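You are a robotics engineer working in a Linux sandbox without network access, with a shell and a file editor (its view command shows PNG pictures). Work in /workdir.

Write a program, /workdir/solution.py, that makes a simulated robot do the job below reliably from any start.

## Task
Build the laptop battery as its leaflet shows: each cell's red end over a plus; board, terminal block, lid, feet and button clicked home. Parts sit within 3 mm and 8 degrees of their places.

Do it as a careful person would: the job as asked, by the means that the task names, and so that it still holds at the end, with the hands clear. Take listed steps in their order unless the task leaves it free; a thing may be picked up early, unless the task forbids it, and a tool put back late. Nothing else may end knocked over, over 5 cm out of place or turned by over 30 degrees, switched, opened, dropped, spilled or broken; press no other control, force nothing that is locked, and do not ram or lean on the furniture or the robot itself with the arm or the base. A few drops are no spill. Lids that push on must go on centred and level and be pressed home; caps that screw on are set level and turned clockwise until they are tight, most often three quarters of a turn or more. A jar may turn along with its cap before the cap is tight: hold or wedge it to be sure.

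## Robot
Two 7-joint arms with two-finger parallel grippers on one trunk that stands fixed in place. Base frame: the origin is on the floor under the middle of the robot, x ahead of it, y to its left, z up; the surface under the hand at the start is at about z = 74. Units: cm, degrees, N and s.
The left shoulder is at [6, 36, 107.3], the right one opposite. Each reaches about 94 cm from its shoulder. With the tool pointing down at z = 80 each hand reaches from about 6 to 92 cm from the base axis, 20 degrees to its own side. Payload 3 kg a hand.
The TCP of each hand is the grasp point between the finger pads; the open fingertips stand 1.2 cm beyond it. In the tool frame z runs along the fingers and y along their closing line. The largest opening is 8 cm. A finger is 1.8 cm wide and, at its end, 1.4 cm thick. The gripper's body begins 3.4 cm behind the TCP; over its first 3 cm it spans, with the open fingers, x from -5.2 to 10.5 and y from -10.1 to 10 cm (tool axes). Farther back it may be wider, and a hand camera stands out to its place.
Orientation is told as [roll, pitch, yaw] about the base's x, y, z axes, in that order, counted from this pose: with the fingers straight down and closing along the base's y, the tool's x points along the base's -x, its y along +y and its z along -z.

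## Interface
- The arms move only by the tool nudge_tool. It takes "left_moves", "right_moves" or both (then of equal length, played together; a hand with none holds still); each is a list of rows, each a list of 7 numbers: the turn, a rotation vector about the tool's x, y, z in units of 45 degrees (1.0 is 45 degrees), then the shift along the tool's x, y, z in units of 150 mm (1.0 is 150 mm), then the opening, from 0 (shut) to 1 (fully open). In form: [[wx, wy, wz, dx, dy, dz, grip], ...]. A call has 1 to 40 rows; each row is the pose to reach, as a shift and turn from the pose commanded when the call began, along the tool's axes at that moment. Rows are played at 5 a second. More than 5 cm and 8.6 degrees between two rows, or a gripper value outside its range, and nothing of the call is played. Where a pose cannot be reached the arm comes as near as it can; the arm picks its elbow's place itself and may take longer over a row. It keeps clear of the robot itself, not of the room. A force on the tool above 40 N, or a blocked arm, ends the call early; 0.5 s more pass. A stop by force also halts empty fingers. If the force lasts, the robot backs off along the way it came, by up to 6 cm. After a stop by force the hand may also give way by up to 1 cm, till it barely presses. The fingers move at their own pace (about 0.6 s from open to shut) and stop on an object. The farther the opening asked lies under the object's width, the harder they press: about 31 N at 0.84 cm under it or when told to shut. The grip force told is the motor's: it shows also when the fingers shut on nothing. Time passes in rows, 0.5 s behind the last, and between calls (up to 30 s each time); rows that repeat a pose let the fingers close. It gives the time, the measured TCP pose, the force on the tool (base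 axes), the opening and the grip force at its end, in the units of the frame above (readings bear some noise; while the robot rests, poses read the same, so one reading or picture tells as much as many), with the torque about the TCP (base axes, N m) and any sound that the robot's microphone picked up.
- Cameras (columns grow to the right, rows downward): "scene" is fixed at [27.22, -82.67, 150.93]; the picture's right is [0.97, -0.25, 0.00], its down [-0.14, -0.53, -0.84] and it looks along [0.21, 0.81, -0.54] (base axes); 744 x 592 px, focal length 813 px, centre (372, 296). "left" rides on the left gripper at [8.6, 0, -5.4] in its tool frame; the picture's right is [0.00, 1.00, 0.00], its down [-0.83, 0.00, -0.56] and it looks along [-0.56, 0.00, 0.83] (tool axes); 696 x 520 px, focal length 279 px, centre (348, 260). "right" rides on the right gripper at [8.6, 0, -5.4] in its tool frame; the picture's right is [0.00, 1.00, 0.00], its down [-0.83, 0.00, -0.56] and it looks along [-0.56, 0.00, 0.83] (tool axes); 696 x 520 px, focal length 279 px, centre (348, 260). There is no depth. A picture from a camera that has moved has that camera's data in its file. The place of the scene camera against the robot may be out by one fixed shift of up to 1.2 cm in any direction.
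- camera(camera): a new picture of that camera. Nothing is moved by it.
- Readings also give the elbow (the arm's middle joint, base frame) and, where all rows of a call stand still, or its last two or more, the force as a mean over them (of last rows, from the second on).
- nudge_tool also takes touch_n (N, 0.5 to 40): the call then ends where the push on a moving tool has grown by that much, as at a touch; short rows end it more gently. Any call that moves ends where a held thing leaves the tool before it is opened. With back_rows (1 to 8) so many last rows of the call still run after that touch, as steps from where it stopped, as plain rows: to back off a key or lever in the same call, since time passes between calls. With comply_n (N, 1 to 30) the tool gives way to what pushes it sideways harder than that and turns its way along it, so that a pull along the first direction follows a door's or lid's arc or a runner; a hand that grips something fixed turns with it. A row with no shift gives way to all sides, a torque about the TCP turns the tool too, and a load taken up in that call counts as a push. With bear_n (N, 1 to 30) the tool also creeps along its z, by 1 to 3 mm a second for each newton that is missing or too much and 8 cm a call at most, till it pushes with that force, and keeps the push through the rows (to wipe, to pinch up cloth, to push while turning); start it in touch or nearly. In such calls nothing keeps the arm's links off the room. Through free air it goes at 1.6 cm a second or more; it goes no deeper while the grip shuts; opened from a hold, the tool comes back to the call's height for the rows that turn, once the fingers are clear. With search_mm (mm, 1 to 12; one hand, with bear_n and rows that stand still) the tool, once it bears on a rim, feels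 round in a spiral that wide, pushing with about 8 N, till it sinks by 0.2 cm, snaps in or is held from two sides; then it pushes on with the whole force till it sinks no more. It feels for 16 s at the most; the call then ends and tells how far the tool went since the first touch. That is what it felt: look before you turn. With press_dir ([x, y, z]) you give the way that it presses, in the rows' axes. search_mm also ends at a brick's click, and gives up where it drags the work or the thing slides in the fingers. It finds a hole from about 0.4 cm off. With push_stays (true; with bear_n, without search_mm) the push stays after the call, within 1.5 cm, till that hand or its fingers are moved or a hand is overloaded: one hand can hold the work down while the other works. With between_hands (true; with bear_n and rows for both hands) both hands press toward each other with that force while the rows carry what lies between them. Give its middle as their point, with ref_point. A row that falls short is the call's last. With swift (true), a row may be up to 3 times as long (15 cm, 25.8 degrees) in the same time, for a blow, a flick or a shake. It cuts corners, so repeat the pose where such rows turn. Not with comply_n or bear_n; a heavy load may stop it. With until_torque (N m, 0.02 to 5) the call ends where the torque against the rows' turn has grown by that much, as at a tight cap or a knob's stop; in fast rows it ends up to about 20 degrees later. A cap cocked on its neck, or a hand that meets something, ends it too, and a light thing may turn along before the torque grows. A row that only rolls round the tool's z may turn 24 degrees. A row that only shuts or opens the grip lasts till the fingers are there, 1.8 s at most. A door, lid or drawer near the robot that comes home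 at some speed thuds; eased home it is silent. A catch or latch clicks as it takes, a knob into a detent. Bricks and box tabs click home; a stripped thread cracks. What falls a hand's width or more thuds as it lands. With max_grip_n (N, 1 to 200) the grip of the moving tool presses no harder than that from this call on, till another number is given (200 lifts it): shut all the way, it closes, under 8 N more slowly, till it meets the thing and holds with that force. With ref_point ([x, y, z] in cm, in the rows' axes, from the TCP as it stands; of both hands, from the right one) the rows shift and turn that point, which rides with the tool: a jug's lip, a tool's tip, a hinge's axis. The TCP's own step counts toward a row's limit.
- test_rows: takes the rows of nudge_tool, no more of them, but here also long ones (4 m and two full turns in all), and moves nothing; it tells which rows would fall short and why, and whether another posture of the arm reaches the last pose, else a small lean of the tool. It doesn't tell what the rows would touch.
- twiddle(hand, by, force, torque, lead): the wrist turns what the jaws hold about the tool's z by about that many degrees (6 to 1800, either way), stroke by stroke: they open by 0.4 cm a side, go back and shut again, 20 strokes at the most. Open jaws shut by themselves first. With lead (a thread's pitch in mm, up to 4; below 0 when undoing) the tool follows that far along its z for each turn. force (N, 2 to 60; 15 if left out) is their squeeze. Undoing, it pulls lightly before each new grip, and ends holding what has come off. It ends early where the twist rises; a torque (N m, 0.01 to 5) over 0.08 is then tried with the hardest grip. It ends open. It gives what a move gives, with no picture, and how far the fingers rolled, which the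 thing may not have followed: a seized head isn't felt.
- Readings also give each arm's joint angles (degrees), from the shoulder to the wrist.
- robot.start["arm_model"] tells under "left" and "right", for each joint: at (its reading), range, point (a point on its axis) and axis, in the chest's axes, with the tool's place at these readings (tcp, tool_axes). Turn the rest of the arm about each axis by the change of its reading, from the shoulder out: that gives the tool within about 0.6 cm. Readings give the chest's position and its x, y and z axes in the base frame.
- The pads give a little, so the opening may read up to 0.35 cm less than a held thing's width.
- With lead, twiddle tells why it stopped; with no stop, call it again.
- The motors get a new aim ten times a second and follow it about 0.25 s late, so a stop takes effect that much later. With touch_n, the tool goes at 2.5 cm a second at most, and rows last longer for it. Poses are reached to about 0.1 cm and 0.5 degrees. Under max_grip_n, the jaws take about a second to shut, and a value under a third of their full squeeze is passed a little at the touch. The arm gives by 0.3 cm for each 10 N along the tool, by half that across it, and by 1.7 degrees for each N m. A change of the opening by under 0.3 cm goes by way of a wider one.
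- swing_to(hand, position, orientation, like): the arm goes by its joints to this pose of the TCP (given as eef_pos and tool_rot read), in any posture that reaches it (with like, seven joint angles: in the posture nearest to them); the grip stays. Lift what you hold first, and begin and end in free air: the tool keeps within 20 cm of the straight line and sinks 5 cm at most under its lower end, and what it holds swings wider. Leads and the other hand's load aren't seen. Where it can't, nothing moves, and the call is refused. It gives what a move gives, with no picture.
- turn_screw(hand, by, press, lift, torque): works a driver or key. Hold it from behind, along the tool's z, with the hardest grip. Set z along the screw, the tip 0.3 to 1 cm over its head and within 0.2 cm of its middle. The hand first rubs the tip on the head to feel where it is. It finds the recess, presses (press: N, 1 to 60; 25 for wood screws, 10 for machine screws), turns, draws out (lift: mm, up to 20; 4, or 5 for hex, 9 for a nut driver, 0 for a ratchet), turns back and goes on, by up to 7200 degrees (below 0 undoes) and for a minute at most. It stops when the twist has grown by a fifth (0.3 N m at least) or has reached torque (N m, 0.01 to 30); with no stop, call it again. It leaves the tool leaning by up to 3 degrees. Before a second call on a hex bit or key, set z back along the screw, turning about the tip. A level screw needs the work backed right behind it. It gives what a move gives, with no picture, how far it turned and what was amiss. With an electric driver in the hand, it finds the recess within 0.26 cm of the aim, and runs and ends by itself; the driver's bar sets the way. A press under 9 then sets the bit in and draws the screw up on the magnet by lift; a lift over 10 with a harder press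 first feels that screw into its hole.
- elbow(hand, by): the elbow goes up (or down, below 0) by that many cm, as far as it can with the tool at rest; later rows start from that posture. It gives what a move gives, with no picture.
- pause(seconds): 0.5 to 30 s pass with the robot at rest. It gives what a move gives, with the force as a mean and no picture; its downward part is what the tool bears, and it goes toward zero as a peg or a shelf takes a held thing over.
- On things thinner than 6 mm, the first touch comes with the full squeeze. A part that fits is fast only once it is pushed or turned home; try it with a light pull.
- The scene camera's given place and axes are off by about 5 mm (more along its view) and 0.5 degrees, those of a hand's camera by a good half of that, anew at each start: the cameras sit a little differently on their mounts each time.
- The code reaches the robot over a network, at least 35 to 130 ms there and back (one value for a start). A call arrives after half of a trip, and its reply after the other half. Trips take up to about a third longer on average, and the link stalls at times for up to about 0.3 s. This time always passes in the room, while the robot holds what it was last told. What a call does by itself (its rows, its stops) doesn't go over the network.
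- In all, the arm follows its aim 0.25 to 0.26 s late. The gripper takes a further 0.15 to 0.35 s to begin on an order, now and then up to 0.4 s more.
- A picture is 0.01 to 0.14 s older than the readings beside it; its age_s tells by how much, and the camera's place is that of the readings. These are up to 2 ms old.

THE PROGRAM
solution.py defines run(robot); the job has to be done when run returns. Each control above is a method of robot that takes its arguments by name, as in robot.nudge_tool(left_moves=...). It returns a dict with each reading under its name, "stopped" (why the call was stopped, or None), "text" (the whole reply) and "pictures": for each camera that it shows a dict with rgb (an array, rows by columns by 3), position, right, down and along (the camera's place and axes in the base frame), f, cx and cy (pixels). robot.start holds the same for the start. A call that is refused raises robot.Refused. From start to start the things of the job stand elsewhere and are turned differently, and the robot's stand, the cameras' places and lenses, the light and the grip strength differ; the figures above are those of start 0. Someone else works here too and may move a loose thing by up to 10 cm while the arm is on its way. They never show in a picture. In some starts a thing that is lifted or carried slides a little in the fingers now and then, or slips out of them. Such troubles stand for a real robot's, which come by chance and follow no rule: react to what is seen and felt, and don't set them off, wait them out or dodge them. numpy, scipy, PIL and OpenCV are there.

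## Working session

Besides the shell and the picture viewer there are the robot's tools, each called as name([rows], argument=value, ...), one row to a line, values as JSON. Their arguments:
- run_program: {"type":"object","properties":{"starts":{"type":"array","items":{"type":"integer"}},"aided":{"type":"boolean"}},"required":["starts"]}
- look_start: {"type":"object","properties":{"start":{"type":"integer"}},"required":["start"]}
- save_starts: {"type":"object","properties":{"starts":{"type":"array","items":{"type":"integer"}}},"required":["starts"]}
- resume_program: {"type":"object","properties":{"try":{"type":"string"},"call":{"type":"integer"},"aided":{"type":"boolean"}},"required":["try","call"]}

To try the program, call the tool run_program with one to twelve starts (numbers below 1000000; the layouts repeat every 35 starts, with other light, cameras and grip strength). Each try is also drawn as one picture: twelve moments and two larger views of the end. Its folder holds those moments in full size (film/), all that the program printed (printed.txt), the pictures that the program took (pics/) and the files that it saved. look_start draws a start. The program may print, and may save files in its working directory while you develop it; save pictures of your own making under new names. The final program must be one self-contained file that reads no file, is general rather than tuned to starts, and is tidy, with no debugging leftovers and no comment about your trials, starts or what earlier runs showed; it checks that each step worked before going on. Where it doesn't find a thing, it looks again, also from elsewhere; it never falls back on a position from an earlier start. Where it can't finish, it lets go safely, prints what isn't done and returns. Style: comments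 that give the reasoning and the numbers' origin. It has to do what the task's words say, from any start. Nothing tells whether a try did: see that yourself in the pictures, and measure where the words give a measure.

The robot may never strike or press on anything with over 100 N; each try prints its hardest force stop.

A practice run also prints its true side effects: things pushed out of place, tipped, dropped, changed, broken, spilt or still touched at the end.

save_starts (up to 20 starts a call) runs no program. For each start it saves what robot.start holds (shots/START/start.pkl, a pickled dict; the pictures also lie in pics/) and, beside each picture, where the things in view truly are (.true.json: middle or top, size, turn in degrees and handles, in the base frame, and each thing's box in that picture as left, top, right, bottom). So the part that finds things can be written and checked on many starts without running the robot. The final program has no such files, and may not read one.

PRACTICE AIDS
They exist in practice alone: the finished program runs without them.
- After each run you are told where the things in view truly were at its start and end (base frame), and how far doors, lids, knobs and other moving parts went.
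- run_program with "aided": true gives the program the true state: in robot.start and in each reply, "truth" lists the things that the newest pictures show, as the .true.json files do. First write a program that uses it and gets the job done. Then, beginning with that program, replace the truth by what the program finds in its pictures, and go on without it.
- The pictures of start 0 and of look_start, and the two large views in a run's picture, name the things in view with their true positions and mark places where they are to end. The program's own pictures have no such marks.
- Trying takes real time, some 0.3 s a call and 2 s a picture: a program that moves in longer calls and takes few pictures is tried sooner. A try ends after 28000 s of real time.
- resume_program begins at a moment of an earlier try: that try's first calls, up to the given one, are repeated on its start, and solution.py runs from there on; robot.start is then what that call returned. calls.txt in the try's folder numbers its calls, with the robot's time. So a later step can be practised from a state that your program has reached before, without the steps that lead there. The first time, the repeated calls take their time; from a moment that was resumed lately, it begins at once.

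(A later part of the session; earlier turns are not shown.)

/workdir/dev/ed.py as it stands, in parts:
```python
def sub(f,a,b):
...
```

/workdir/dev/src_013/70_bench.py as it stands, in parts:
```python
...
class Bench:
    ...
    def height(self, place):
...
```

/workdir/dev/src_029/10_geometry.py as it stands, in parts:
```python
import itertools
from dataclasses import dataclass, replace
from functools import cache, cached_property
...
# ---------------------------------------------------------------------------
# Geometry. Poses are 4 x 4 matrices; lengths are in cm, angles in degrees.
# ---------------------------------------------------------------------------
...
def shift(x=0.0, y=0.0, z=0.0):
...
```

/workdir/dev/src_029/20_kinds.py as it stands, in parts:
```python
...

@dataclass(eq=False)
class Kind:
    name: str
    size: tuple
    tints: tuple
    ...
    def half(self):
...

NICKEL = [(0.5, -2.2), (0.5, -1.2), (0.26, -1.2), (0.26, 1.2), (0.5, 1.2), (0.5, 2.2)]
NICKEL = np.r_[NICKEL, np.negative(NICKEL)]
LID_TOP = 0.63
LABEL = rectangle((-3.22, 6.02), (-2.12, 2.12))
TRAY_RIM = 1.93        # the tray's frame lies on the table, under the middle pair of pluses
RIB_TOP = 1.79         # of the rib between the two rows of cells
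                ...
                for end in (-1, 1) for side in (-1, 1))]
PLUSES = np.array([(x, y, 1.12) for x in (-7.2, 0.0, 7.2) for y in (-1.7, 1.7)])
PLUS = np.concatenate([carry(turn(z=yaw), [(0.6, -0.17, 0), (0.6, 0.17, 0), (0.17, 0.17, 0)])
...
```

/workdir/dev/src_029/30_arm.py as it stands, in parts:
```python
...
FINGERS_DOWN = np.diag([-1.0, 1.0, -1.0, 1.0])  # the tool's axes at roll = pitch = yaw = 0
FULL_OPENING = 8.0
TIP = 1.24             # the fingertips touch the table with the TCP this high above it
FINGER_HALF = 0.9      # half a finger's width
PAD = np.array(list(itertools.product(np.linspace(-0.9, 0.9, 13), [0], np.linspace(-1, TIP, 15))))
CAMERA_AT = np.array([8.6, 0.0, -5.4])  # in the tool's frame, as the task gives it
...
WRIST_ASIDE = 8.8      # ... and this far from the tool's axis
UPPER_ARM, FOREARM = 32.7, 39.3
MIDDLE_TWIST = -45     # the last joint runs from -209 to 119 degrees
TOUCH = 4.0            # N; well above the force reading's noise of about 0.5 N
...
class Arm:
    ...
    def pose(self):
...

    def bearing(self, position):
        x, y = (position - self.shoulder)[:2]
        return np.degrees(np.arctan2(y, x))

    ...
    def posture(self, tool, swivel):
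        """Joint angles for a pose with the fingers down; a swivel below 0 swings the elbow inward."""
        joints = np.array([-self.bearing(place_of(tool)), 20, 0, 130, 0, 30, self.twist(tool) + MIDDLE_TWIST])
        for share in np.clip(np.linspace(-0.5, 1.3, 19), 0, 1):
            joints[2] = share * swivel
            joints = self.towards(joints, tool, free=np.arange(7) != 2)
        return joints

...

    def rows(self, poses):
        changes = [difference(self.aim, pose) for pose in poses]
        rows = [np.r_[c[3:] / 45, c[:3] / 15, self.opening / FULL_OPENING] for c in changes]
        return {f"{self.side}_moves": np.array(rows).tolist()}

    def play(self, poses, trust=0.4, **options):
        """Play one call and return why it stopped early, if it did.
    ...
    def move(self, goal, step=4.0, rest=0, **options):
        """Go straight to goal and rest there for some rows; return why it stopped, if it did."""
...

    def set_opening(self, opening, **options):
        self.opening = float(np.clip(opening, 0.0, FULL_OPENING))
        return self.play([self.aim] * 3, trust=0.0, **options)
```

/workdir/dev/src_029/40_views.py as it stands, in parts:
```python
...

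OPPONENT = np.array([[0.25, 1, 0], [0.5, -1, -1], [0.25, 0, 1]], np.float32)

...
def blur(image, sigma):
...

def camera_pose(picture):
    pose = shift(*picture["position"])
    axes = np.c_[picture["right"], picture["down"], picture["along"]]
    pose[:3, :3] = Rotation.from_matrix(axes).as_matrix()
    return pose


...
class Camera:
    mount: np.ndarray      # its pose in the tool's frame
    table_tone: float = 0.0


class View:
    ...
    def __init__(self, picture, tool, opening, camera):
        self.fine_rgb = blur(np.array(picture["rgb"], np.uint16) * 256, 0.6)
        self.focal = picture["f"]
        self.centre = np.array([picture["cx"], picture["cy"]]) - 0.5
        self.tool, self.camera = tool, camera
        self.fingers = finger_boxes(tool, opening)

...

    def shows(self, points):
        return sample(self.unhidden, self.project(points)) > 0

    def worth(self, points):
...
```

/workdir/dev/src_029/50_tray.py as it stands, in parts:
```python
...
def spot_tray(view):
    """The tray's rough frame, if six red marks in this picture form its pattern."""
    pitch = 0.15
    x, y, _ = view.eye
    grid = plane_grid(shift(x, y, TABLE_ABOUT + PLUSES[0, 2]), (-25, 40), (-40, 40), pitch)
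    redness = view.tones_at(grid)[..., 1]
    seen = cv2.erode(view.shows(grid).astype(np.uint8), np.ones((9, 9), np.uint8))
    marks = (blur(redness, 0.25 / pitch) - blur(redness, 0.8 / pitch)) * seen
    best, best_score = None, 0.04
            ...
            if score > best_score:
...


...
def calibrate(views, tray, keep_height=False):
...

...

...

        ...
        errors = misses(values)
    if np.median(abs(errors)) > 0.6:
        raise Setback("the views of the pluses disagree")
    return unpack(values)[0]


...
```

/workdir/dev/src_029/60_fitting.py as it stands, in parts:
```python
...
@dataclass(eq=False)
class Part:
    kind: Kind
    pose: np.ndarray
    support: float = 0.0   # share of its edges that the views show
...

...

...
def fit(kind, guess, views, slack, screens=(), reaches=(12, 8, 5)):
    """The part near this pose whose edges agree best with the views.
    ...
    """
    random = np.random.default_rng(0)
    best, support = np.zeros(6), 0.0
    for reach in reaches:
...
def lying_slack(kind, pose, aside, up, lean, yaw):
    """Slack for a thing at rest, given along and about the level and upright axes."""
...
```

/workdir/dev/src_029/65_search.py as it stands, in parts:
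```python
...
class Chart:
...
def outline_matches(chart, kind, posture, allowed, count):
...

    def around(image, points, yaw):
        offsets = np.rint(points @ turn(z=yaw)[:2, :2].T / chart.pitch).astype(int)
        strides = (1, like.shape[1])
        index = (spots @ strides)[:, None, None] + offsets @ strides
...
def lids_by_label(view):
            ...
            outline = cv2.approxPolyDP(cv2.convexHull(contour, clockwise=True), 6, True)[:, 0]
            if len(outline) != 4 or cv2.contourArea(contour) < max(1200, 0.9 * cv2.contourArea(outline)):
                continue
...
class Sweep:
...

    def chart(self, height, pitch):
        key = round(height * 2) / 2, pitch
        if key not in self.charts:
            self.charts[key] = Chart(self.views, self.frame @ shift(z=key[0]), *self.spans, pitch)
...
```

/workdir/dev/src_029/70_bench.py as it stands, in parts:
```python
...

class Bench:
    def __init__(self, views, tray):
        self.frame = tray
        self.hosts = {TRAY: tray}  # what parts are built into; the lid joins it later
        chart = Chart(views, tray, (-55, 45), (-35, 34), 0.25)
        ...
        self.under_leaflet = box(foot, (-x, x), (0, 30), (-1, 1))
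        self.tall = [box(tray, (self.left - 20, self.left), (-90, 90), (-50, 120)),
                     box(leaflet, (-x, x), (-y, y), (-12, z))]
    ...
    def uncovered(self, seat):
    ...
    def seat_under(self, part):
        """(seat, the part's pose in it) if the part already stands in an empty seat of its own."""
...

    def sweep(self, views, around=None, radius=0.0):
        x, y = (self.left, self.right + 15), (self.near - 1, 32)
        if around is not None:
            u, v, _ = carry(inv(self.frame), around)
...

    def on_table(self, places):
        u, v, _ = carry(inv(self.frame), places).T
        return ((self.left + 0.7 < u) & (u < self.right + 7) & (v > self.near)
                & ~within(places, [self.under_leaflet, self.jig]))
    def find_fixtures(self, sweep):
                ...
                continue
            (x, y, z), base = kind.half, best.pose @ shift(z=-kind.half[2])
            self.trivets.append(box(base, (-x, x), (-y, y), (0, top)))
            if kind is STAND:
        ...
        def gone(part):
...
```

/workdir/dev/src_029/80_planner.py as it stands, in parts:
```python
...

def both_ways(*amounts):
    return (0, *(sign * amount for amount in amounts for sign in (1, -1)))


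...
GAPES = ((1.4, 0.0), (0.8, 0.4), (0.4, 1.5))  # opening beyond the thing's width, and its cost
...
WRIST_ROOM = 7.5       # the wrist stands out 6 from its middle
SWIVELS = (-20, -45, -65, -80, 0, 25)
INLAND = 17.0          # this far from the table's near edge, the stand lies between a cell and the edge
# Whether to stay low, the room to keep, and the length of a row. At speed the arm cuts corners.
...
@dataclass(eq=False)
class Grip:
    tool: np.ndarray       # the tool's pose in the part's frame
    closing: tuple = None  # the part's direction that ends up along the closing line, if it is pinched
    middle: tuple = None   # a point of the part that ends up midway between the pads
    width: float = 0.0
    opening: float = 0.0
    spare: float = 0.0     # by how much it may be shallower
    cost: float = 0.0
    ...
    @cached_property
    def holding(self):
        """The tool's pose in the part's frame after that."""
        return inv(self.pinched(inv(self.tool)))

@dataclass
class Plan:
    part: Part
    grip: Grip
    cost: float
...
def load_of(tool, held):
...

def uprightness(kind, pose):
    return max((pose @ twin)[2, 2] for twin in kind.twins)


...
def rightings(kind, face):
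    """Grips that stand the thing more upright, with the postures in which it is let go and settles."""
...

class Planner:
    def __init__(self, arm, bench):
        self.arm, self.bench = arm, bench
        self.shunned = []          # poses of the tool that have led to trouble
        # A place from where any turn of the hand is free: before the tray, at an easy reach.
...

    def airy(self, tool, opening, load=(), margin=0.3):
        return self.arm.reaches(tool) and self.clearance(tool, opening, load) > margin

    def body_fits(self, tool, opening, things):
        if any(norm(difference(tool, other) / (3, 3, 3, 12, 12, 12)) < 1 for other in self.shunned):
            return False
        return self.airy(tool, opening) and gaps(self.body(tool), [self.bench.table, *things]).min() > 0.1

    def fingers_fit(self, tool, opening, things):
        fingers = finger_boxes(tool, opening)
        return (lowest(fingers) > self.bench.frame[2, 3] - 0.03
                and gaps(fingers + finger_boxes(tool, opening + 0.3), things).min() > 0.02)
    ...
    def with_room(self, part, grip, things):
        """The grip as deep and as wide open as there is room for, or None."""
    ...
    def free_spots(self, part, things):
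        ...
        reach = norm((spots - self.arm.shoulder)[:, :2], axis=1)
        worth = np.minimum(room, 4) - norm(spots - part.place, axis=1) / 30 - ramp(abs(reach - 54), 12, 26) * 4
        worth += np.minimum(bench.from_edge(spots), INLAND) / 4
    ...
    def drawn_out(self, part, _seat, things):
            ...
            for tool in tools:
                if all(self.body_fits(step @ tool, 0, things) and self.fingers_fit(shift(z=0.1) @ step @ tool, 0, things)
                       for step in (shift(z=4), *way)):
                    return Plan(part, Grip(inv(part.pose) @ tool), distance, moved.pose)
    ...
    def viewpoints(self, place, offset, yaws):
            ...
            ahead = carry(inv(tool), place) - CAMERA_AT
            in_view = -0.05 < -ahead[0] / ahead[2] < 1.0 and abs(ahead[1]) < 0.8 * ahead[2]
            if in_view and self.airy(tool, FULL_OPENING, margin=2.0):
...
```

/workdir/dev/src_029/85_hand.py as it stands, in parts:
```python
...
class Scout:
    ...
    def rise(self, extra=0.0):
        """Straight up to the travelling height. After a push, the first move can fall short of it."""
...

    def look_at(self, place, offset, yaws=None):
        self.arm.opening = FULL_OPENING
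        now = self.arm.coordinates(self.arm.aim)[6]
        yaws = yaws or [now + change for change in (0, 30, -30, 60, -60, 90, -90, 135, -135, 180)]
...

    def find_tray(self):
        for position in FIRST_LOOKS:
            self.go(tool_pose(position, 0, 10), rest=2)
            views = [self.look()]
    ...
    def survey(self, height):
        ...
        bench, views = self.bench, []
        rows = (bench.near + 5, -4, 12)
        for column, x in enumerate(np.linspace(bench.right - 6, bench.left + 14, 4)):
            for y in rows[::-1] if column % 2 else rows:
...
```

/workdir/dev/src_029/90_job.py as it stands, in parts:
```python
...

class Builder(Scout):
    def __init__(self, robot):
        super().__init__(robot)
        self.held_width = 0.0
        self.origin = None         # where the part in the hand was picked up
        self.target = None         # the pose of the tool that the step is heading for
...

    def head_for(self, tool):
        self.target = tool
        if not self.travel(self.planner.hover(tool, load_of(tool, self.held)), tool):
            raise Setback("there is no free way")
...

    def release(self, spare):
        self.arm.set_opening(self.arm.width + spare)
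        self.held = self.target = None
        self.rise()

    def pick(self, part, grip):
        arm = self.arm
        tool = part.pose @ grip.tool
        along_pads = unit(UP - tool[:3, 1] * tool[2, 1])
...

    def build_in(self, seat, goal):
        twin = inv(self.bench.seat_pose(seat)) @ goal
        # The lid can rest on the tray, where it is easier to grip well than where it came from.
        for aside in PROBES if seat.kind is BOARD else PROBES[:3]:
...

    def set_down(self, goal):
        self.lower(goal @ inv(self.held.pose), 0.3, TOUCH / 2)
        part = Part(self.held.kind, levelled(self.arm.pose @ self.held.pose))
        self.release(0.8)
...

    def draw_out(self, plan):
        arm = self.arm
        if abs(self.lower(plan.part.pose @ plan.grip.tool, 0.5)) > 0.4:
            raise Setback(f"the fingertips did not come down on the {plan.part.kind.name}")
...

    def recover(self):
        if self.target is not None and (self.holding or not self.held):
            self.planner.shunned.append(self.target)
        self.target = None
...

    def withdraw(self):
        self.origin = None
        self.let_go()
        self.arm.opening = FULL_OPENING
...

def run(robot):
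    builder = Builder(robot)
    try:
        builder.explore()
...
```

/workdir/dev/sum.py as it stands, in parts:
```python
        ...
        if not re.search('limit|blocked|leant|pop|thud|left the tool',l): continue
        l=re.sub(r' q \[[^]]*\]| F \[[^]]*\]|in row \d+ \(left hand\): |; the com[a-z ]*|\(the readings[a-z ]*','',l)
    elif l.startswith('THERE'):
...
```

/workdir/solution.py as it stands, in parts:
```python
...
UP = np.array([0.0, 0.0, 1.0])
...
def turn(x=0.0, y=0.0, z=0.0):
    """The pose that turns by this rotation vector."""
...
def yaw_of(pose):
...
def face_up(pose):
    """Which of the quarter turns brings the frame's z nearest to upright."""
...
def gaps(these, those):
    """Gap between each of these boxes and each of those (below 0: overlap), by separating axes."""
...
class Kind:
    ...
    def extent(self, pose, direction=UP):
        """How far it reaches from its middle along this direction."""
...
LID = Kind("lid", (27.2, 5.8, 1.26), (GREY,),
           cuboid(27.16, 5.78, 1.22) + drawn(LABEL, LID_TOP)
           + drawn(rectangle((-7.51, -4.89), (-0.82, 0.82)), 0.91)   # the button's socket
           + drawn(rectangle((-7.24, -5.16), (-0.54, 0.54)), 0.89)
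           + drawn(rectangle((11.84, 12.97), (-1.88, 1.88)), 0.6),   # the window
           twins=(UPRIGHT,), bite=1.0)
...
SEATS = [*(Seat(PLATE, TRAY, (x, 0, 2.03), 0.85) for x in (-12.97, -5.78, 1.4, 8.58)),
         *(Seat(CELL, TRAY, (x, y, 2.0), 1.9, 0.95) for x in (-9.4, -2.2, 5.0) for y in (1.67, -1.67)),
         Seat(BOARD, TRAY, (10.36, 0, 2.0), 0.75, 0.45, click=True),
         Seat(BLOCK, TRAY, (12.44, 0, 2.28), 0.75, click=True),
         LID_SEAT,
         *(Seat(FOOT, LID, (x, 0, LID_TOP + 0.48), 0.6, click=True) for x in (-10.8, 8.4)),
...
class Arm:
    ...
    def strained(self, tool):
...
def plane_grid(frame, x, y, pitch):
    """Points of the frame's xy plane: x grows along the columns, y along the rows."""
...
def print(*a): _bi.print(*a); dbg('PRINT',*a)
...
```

```bash
cd /workdir && cat dev/ed.py; n=$(grep -n "'thud'" runs/026_start141/log.txt | head -1 | cut -d: -f1); sed -n "$((n-8)),$((n+3))p" runs/026_start141/log.txt | grep -v ' pic [0-9]*$' | sed -E 's/ q \[[^]]*\] e -?[0-9]+//; s/in row [0-9]+ \(left hand\): //; s/the force on the tool changed by as much as was asked/TOUCH/; s/; the com[a-z ]*//' | cut -c1-260
```

```text
def sub(f,a,b):
    f='/workdir/dev/src/'+f if '/' not in f else f
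    s=open(f).read(); assert s.count(a)==1,(f,a,s.count(a)); open(f,'w').write(s.replace(a,b))
def between(f,a,z,b):
    f='/workdir/dev/src/'+f if '/' not in f else f
    s=open(f).read(); assert s.count(a)==1,(f,a,s.count(a)); i=s.index(a); j=s.index(z,i) if z else len(s); open(f,'w').write(s[:i]+b+s[j:])
THERE cell False 1 0.3 [ 0.05  0.   -0.   -0.    0.56 -0.04] 0.69 0.96 True
  . 178 t318 {'touch_n': 8.0} [62.24, 49.7, 77.78] [-0.1, -6.7, 93.2] F [0.5, 0.1, -0.7] w 3.21   
  . 179 t319  [62.23, 49.7, 77.8] [-0.1, -6.7, 93.2] F [0.9, 0.0, -0.1] w 3.21   
  . 180 t320  [62.38, 49.76, 77.67] [0.2, -6.2, 93.2] F [-0.2, 0.0, -0.1] w 3.21   
  . 181 t324 {'touch_n': 4.0} [62.37, 49.72, 75.92] [0.2, -6.2, 93.2] F [0.5, 0.5, 0.2] w 3.21   
  . 182 t326 {'touch_n': 4.0} [62.31, 49.67, 75.42] [0.0, -6.7, 93.2] F [-0.2, 0.5, 0.0] w 3.21   
  . 183 t328  [62.32, 49.67, 75.43] [0.0, -6.7, 93.2] F [1.3, 0.0, 0.3] w 1.7   
  . 184 t329  [62.37, 49.68, 79.53] [0.0, -6.7, 93.2] F [0.0, -0.2, -0.6] w 1.7   
  . 185 t334  [56.63, 29.34, 86.41] [0.0, -2.8, 39.0] F [-0.2, -0.7, 0.7] w 0.0 the held thing left the tool{'heard': 'thud'} 
PRINT Looking again, as the hand did not arrive (stopped the held thing left the tool).
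  . 186 t335  [68.36, 33.97, 87.92] [0.0, 11.9, 39.0] F [-1.1, -0.3, -0.3] w 7.99   
```

```bash
cd /workdir && cat > /tmp/e.py <<'EOF'
exec(open('dev/ed.py').read())
# ---- header
sub('10_geometry.py','import itertools\n','''"""Build the laptop battery in its leaflet's order: plates, cells, board, block, lid, feet, button.

The left hand does the whole job, guided by its own camera.

1. It finds the tray by its six red pluses, calibrates the camera on them and feels the tray's height.
2. It maps the table, the wall and the leaflet, and finds each part by fitting its edges to several views.
3. For each seat it plans a grip that has room at both ends of the move. A part that lies badly is first
   stood up, set down elsewhere or drawn out.
4. Each part is looked at before it is gripped, in the fingers and in its seat. Then the fingertips feel
   its height, and a part with a catch has to be heard to click.
5. After any setback the hand puts down what it holds, looks for what is missing and plans anew.

Lengths are in cm, angles in degrees and forces in N. The tray's frame lies on the table under the middle
pair of pluses, with x towards the terminal end (the robot's right) and y away from the robot.
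"""

import itertools
''')
sub('10_geometry.py','# Geometry. Poses are 4 x 4 matrices; lengths are in cm, angles in degrees.','# Geometry. Poses are 4 x 4 matrices.')
# ---- kinds
sub('20_kinds.py','''@dataclass(eq=False)
class Kind:
''','''@dataclass(eq=False)
class Kind:
    """The shape and looks of one sort of thing, and how it may be gripped."""
''')
sub('20_kinds.py','NICKEL = [(0.5, -2.2)','''# The outline of the metal strip on both faces of a plate.
NICKEL = [(0.5, -2.2)''')
sub('20_kinds.py',"TRAY_RIM = 1.93        # the tray's frame lies on the table, under the middle pair of pluses","TRAY_RIM = 1.93        # above the table, like all heights in the tray's frame")
sub('20_kinds.py',"LID_TOP = 0.63\n","LID_TOP = 0.63         # above the lid's middle\n")
sub('20_kinds.py',"PLUSES = np.array","# The middles of the pluses on the tray's floor, and the outline of one.\nPLUSES = np.array")
# ---- arm
sub('30_arm.py',"FULL_OPENING = 8.0\n","FULL_OPENING = 8.0     # given with the task, like the fingers' sizes\n")
sub('30_arm.py',"PAD = np.array(list","# Points all over a finger pad, in the tool's frame.\nPAD = np.array(list")
sub('30_arm.py',"UPPER_ARM, FOREARM = 32.7, 39.3\n","UPPER_ARM, FOREARM = 32.7, 39.3         # from arm_model as well\n")
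sub('30_arm.py','''    def rows(self, poses):
''','''    def rows(self, poses):
        """These poses as nudge_tool takes them: from the commanded pose, in units of 45 degrees and 15 cm."""
''')
sub('30_arm.py','''    def bearing(self, position):
''','''    def bearing(self, position):
        """The direction of this place from the shoulder."""
''')
sub('30_arm.py','''        joints = np.array([-self.bearing''','''        # From a rough elbow-up posture, the third joint is led to the swivel while the others find the pose.
        joints = np.array([-self.bearing''')
sub('30_arm.py','''    def set_opening(self, opening, **options):
        self.opening = float(np.clip(opening, 0.0, FULL_OPENING))
        return self.play([self.aim] * 3, trust=0.0, **options)''','''    def set_opening(self, opening):
        """Three rows cover the 0.6 s that the fingers need; return why it stopped, if it did."""
        self.opening = float(np.clip(opening, 0.0, FULL_OPENING))
        return self.play([self.aim] * 3, trust=0.0)''')
# ---- views
sub('40_views.py',"OPPONENT = np.array","# Takes (red, green, blue) to (brightness, red - green, blue - green).\nOPPONENT = np.array")
sub('40_views.py','''def camera_pose(picture):
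''','''def camera_pose(picture):
    """The camera's pose as the picture tells it, with its rounded axes made square again."""
''')
sub('40_views.py','''    mount: np.ndarray      # its pose in the tool's frame
    table_tone: float = 0.0
''','''    mount: np.ndarray        # its pose in the tool's frame
    table_tone: float = 0.0  # tones are counted from the table's, which takes out light and colour cast
''')
sub('40_views.py','''        self.fine_rgb = blur(''','''        # Sixteen bits keep what smoothing the grain gains, in half the memory of floats.
        self.fine_rgb = blur(''')
sub('40_views.py','''    def shows(self, points):
''','''    def shows(self, points):
        """Which of these points lie in the picture, clear of the fingers."""
''')
# ---- tray
sub('50_tray.py','''    marks = (blur(redness''','''    # A plus is 1.2 cm across, so it stands out between these two blurs.
    marks = (blur(redness''')
sub('50_tray.py','''    if np.median(abs(errors)) > 0.6:
''','''    if np.median(abs(errors)) > 0.6:  # pixels; the middle of a plus is good to a fraction of that
''')
# ---- fitting
sub('60_fitting.py','''class Part:
''','''class Part:
    """One thing at one pose, and how well the views bear that out."""
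''')
# ---- search
sub('65_search.py','''    def around(image, points, yaw):
''','''    def around(image, points, yaw):
        """The image's values at these points, turned by yaw, around each of the spots."""
''')
sub('65_search.py','''    def chart(self, height, pitch):
''','''    def chart(self, height, pitch):
        """The chart at the nearest half cm of height, which is close enough for a rough pose."""
''')
sub('65_search.py','''            if len(outline) != 4 or''','''            # From 40 cm away the label covers 1900 pixels, less if it leans.
            if len(outline) != 4 or''')
# ---- bench
sub('70_bench.py','''class Bench:
    def __init__''','''class Bench:
    """The room around the tray, the parts that lie about and those that are built in."""

    def __init__''')
sub('70_bench.py','''        self.tall = [box''','''        # The wall and the leaflet with its prop, which the hand cannot pass over.
        self.tall = [box''')
sub('70_bench.py','''    def sweep(self, views, around=None, radius=0.0):
''','''    def sweep(self, views, around=None, radius=0.0):
        """These views, to be searched around a place or else over the whole table."""
''')
sub('70_bench.py','''            (x, y, z), base = kind.half, best.pose @ shift(z=-kind.half[2])
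''','''            x, y, z = kind.half
            base = best.pose @ shift(z=-z)
''')
sub('70_bench.py','''    def on_table(self, places):
''','''    def on_table(self, places):
        """Which of these places are on the table top itself."""
''')
# ---- planner
sub('80_planner.py','''def both_ways(*amounts):
''','''def both_ways(*amounts):
    """0, and each amount with either sign."""
''')
sub('80_planner.py','''SWIVELS = (-20, -45, -65, -80, 0, 25)
''','''SWIVELS = (-20, -45, -65, -80, 0, 25)  # of the upper arm; first those that take the elbow off the wall
''')
sub('80_planner.py','''class Grip:
''','''class Grip:
    """One way to get hold of a part; the farther from a plain grip from above, the higher its cost."""
''')
sub('80_planner.py','''    width: float = 0.0
    opening: float = 0.0
''','''    width: float = 0.0     # of the part between the pads
    opening: float = 0.0   # of the fingers on the way down
''')
sub('80_planner.py','''class Plan:
''','''class Plan:
    """One move of one part."""
''')
sub('80_planner.py','''def uprightness(kind, pose):
''','''def uprightness(kind, pose):
    """1 if it stands as it is built in, 0 if it lies on a side, -1 if it is upside down."""
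''')
sub('80_planner.py','''class Planner:
    def __init__''','''class Planner:
    """Finds grips and ways that have room on the bench as it is known now. It moves nothing."""

    def __init__''')
sub('80_planner.py','''    def airy(self, tool, opening, load=(), margin=0.3):
''','''    def airy(self, tool, opening, load=(), margin=0.3):
        """Whether the pose is in reach and clear of them; the margin covers how well they are mapped."""
''')
sub('80_planner.py','''    def body_fits(self, tool, opening, things):
''','''    def body_fits(self, tool, opening, things):
        """Whether the hand's body has room here, at least 3 cm or 12 degrees from any shunned pose."""
''')
sub('80_planner.py','''    def fingers_fit(self, tool, opening, things):
''','''    def fingers_fit(self, tool, opening, things):
        """Whether the fingers have room here, also if they stand 0.15 cm farther out."""
''')
sub('80_planner.py','''                if all(self.body_fits(step @ tool, 0, things) and self.fingers_fit(shift(z=0.1) @ step @ tool, 0, things)
                       for step in (shift(z=4), *way)):''','''                if all(self.body_fits(step @ tool, 0, things)
                       and self.fingers_fit(shift(z=0.1) @ step @ tool, 0, things) for step in (shift(z=4), *way)):''')
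sub('80_planner.py','''        worth = np.minimum(room, 4)''','''        # Room counts up to the 4 cm that an open finger needs; the arm is freest 54 cm from its shoulder.
        worth = np.minimum(room, 4)''')
sub('80_planner.py','''            in_view = -0.05''','''            # The camera is tipped towards the fingers, so it sees best on that side.
            in_view = -0.05''')
# ---- scout
sub('85_hand.py','''    def look_at(self, place, offset, yaws=None):
''','''    def look_at(self, place, offset, yaws=None):
        """A view of this place from about this offset, with as little turning of the hand as will do."""
''')
sub('85_hand.py','''    def find_tray(self):
''','''    def find_tray(self):
        """The tray's frame and the views taken of it; this also calibrates the camera."""
''')
# ---- job
sub('90_job.py','''class Builder(Scout):
    def __init__''','''class Builder(Scout):
    """Moves the parts into their seats and checks each move."""

    def __init__''')
sub('90_job.py','''        self.held_width = 0.0
''','''        self.held_width = 0.0      # the opening at which the fingers hold the part
''')
sub('90_job.py','''    def holding(self):
''','''    def holding(self):
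        """The pads give by up to 0.3 cm; a part thinner than that must still keep them apart."""
''')
sub('90_job.py','''    def head_for(self, tool):
''','''    def head_for(self, tool):
        """Travel to right above this pose."""
''')
sub('90_job.py','''    def release(self, spare):
''','''    def release(self, spare):
        """Open by only this much, so that the fingers do not push the neighbours, and rise."""
''')
sub('90_job.py','''    def pick(self, part, grip):
''','''    def pick(self, part, grip):
        """Grip the part, check by the opening that it is held, and lift it."""
''')
sub('90_job.py','''    def build_in(self, seat, goal):
''','''    def build_in(self, seat, goal):
        """Put the held part into its seat, let go, see that it is there and press it home."""
''')
sub('90_job.py','''    def set_down(self, goal):
''','''    def set_down(self, goal):
        """Lower the held part till it touches, let go and see how it has come to rest."""
''')
sub('90_job.py','''    def draw_out(self, plan):
''','''    def draw_out(self, plan):
        """Bear lightly on the part with the shut fingertips and slide it over the table."""
''')
sub('90_job.py','''    def recover(self):
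''','''    def recover(self):
        """Empty the hand and look around. The pose that failed is shunned, unless the part just slipped."""
''')
sub('90_job.py','''    def withdraw(self):
''','''    def withdraw(self):
        """Empty the hand and take it well clear of the battery."""
''')
sub('90_job.py','''def run(robot):
''','''def run(robot):
    """Build the battery, and tell what is left undone."""
''')
EOF
grep -n "set_opening(" dev/src/*.py; python /tmp/e.py && ./mkfinal /tmp/final.py && awk 'length>112{print FNR": "$0}' /tmp/final.py
```

```text
dev/src/30_arm.py:220:    def set_opening(self, opening, **options):
dev/src/90_job.py:56:        self.arm.set_opening(self.arm.width + spare)
dev/src/90_job.py:73:        if arm.set_opening(0.0):
909:     """Slack for a part, posed in the tool's frame, that slides along the pads and pivots where they touch it."""
1005:         for contour in cv2.findContours(np.uint8(brightness > level), cv2.RETR_LIST, cv2.CHAIN_APPROX_SIMPLE)[0]:
1170:         return [seat for seat in SEATS if seat.kind is kind and seat.host in self.hosts and seat not in self.built]
1199:         return bool(self.seat_under(part)) or gaps([part.kernel], [self.table, *self.fixtures, *taken]).min() > -0.05
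1336:             seen = fit(part.kind, part.pose, views, lying_slack(part.kind, part.pose, aside, up, lean, 2.0), screens)
1350:         self.built = {seat: part for seat, part in self.built.items() if not (self.uncovered(seat) and gone(part))}
1482:             yield Grip(inv(posture) @ tool, across, (0, 0, 0), width, opening, max(depth - least, 0), cost, exact)
1574:             for lift, (extra, cost) in itertools.product(np.linspace(0, grip.spare, 2 + int(grip.spare / 0.2)), GAPES):
1614:         spots = plane_grid(bench.frame, (bench.left + 20, bench.right), (bench.near + 7, 20), 1.5).reshape(-1, 3)
1637:             return any(self.with_room(part, grip, things) for grip, *_ in rightings(part.kind, face_up(part.pose)))
1649:                 options = [[shift(*spot + kind.extent(posture) * UP) @ turn(z=yaw) @ posture for posture in postures]
1651:                 for goal, settled in sorted(options, key=lambda option: self.arm.strained(option[0] @ grip.holding)):
1676:                        and self.fingers_fit(shift(z=0.1) @ step @ tool, 0, things) for step in (shift(z=4), *way)):
1909:                 views.append(self.look_at(carry(bench.frame, (x, y, 0)), height * UP, [yaw_of(bench.frame) + 90]))
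1979:         return self.held is not None and abs(self.arm.width - self.held_width) < min(0.3, 0.75 * self.held_width)
2050:         seen = fit(LID, pose, [view], lying_slack(LID, pose, 0.06, 0.01, 0, 0.2), load_of(view.tool, self.held), (8, 5))
```

```bash
cd /workdir && cat > /tmp/e.py <<'EOF'
exec(open('dev/ed.py').read())
sub('60_fitting.py','''    """Slack for a part, posed in the tool's frame, that slides along the pads and pivots where they touch it."""''','''    """Slack for a part, posed in the tool's frame, that slides along the pads and pivots between them."""''')
sub('60_fitting.py','''    random = np.random.default_rng(0)
''','''    if not views:
        return Part(kind, guess)
    random = np.random.default_rng(0)
''')
sub('65_search.py','''        for contour in cv2.findContours(np.uint8(brightness > level), cv2.RETR_LIST, cv2.CHAIN_APPROX_SIMPLE)[0]:
''','''        contours, _ = cv2.findContours(np.uint8(brightness > level), cv2.RETR_LIST, cv2.CHAIN_APPROX_SIMPLE)
        for contour in contours:
''')
sub('70_bench.py','''        return [seat for seat in SEATS if seat.kind is kind and seat.host in self.hosts and seat not in self.built]
''','''        return [seat for seat in SEATS
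                if seat.kind is kind and seat.host in self.hosts and seat not in self.built]
''')
sub('70_bench.py','''        return bool(self.seat_under(part)) or gaps([part.kernel], [self.table, *self.fixtures, *taken]).min() > -0.05
''','''        room = gaps([part.kernel], [self.table, *self.fixtures, *taken]).min()
        return room > -0.05 or bool(self.seat_under(part))
''')
sub('70_bench.py','''            seen = fit(part.kind, part.pose, views, lying_slack(part.kind, part.pose, aside, up, lean, 2.0), screens)
''','''            slack = lying_slack(part.kind, part.pose, aside, up, lean, 2.0)
            seen = fit(part.kind, part.pose, views, slack, screens)
''')
sub('70_bench.py','''        self.built = {seat: part for seat, part in self.built.items() if not (self.uncovered(seat) and gone(part))}
''','''        self.built = {seat: part for seat, part in self.built.items()
                      if not (self.uncovered(seat) and gone(part))}
''')
sub('80_planner.py','''            yield Grip(inv(posture) @ tool, across, (0, 0, 0), width, opening, max(depth - least, 0), cost, exact)
''','''            spare = max(depth - least, 0)
            yield Grip(inv(posture) @ tool, across, (0, 0, 0), width, opening, spare, cost, exact)
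''')
sub('80_planner.py','''            for lift, (extra, cost) in itertools.product(np.linspace(0, grip.spare, 2 + int(grip.spare / 0.2)), GAPES):
''','''            lifts = np.linspace(0, grip.spare, 2 + int(grip.spare / 0.2))
            for lift, (extra, cost) in itertools.product(lifts, GAPES):
''')
sub('80_planner.py','''        spots = plane_grid(bench.frame, (bench.left + 20, bench.right), (bench.near + 7, 20), 1.5).reshape(-1, 3)
''','''        spans = (bench.left + 20, bench.right), (bench.near + 7, 20)  # where the hand is free to turn
        spots = plane_grid(bench.frame, *spans, 1.5).reshape(-1, 3)
''')
sub('80_planner.py','''            return any(self.with_room(part, grip, things) for grip, *_ in rightings(part.kind, face_up(part.pose)))
''','''            ways = rightings(part.kind, face_up(part.pose))
            return any(self.with_room(part, grip, things) for grip, *_ in ways)
''')
sub('80_planner.py','''                options = [[shift(*spot + kind.extent(posture) * UP) @ turn(z=yaw) @ posture for posture in postures]
                           for spot, yaw in itertools.product(spots, yaws)]
                for goal, settled in sorted(options, key=lambda option: self.arm.strained(option[0] @ grip.holding)):
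''','''                options = [[shift(*spot + kind.extent(one) * UP) @ turn(z=yaw) @ one for one in postures]
                           for spot, yaw in itertools.product(spots, yaws)]
                options.sort(key=lambda option: self.arm.strained(option[0] @ grip.holding))
                for goal, settled in options:
''')
sub('80_planner.py','''                       and self.fingers_fit(shift(z=0.1) @ step @ tool, 0, things) for step in (shift(z=4), *way)):''','''                       and self.fingers_fit(shift(z=0.1) @ step @ tool, 0, things)
                       for step in (shift(z=4), *way)):''')
sub('85_hand.py','''        rows = (bench.near + 5, -4, 12)
''','''        rows, ahead = (bench.near + 5, -4, 12), yaw_of(bench.frame) + 90
''')
sub('85_hand.py','height * UP, [yaw_of(bench.frame) + 90]))','height * UP, [ahead]))')
sub('90_job.py','''        return self.held is not None and abs(self.arm.width - self.held_width) < min(0.3, 0.75 * self.held_width)
''','''        give = min(0.3, 0.75 * self.held_width)
        return self.held is not None and abs(self.arm.width - self.held_width) < give
''')
sub('90_job.py','''        seen = fit(LID, pose, [view], lying_slack(LID, pose, 0.06, 0.01, 0, 0.2), load_of(view.tool, self.held), (8, 5))
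''','''        slack = lying_slack(LID, pose, 0.06, 0.01, 0, 0.2)
        seen = fit(LID, pose, [view], slack, load_of(view.tool, self.held), reaches=(8, 5))
''')
EOF
python /tmp/e.py && ./mkfinal && awk 'length>112{print FNR": "$0}' solution.py; grep -n "dbg\|truth\|open(" solution.py; wc solution.py; python -c "
import importlib.util
s=importlib.util.spec_from_file_location('s','solution.py'); m=importlib.util.module_from_spec(s); import sys; sys.modules['s']=m; s.loader.exec_module(m); print('ok')"; tail -c 200 solution.py | cat -A | tail -3; head -5 runs/029_start185/calls.txt | cut -c1-200; cat runs/029_start185/pics/$(ls runs/029_start185/pics | grep json | tail -1) | head -c 600; rm -rf __pycache__
```

```text
  2282  14525 114639 solution.py
ok
ilder.bench.built if builder.bench else {}$
    undone = [seat.kind.name for seat in SEATS if seat not in built]$
    print(f"Not built in: {', '.join(undone)}." if undone else "The battery is built.")$
1 3.7 s nudge_tool
2 6.3 s nudge_tool
3 8.7 s nudge_tool
4 8.8 s camera
5 12.7 s nudge_tool
{"position": [68.74, 11.4, 92.94], "right": [1.0, 0.0028, 0.0027], "down": [0.0017, -0.925, 0.3799], "along": [0.0035, -0.3799, -0.925], "f": 279.2, "cx": 348.0, "cy": 260.0, "age_s": 0.038}
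```

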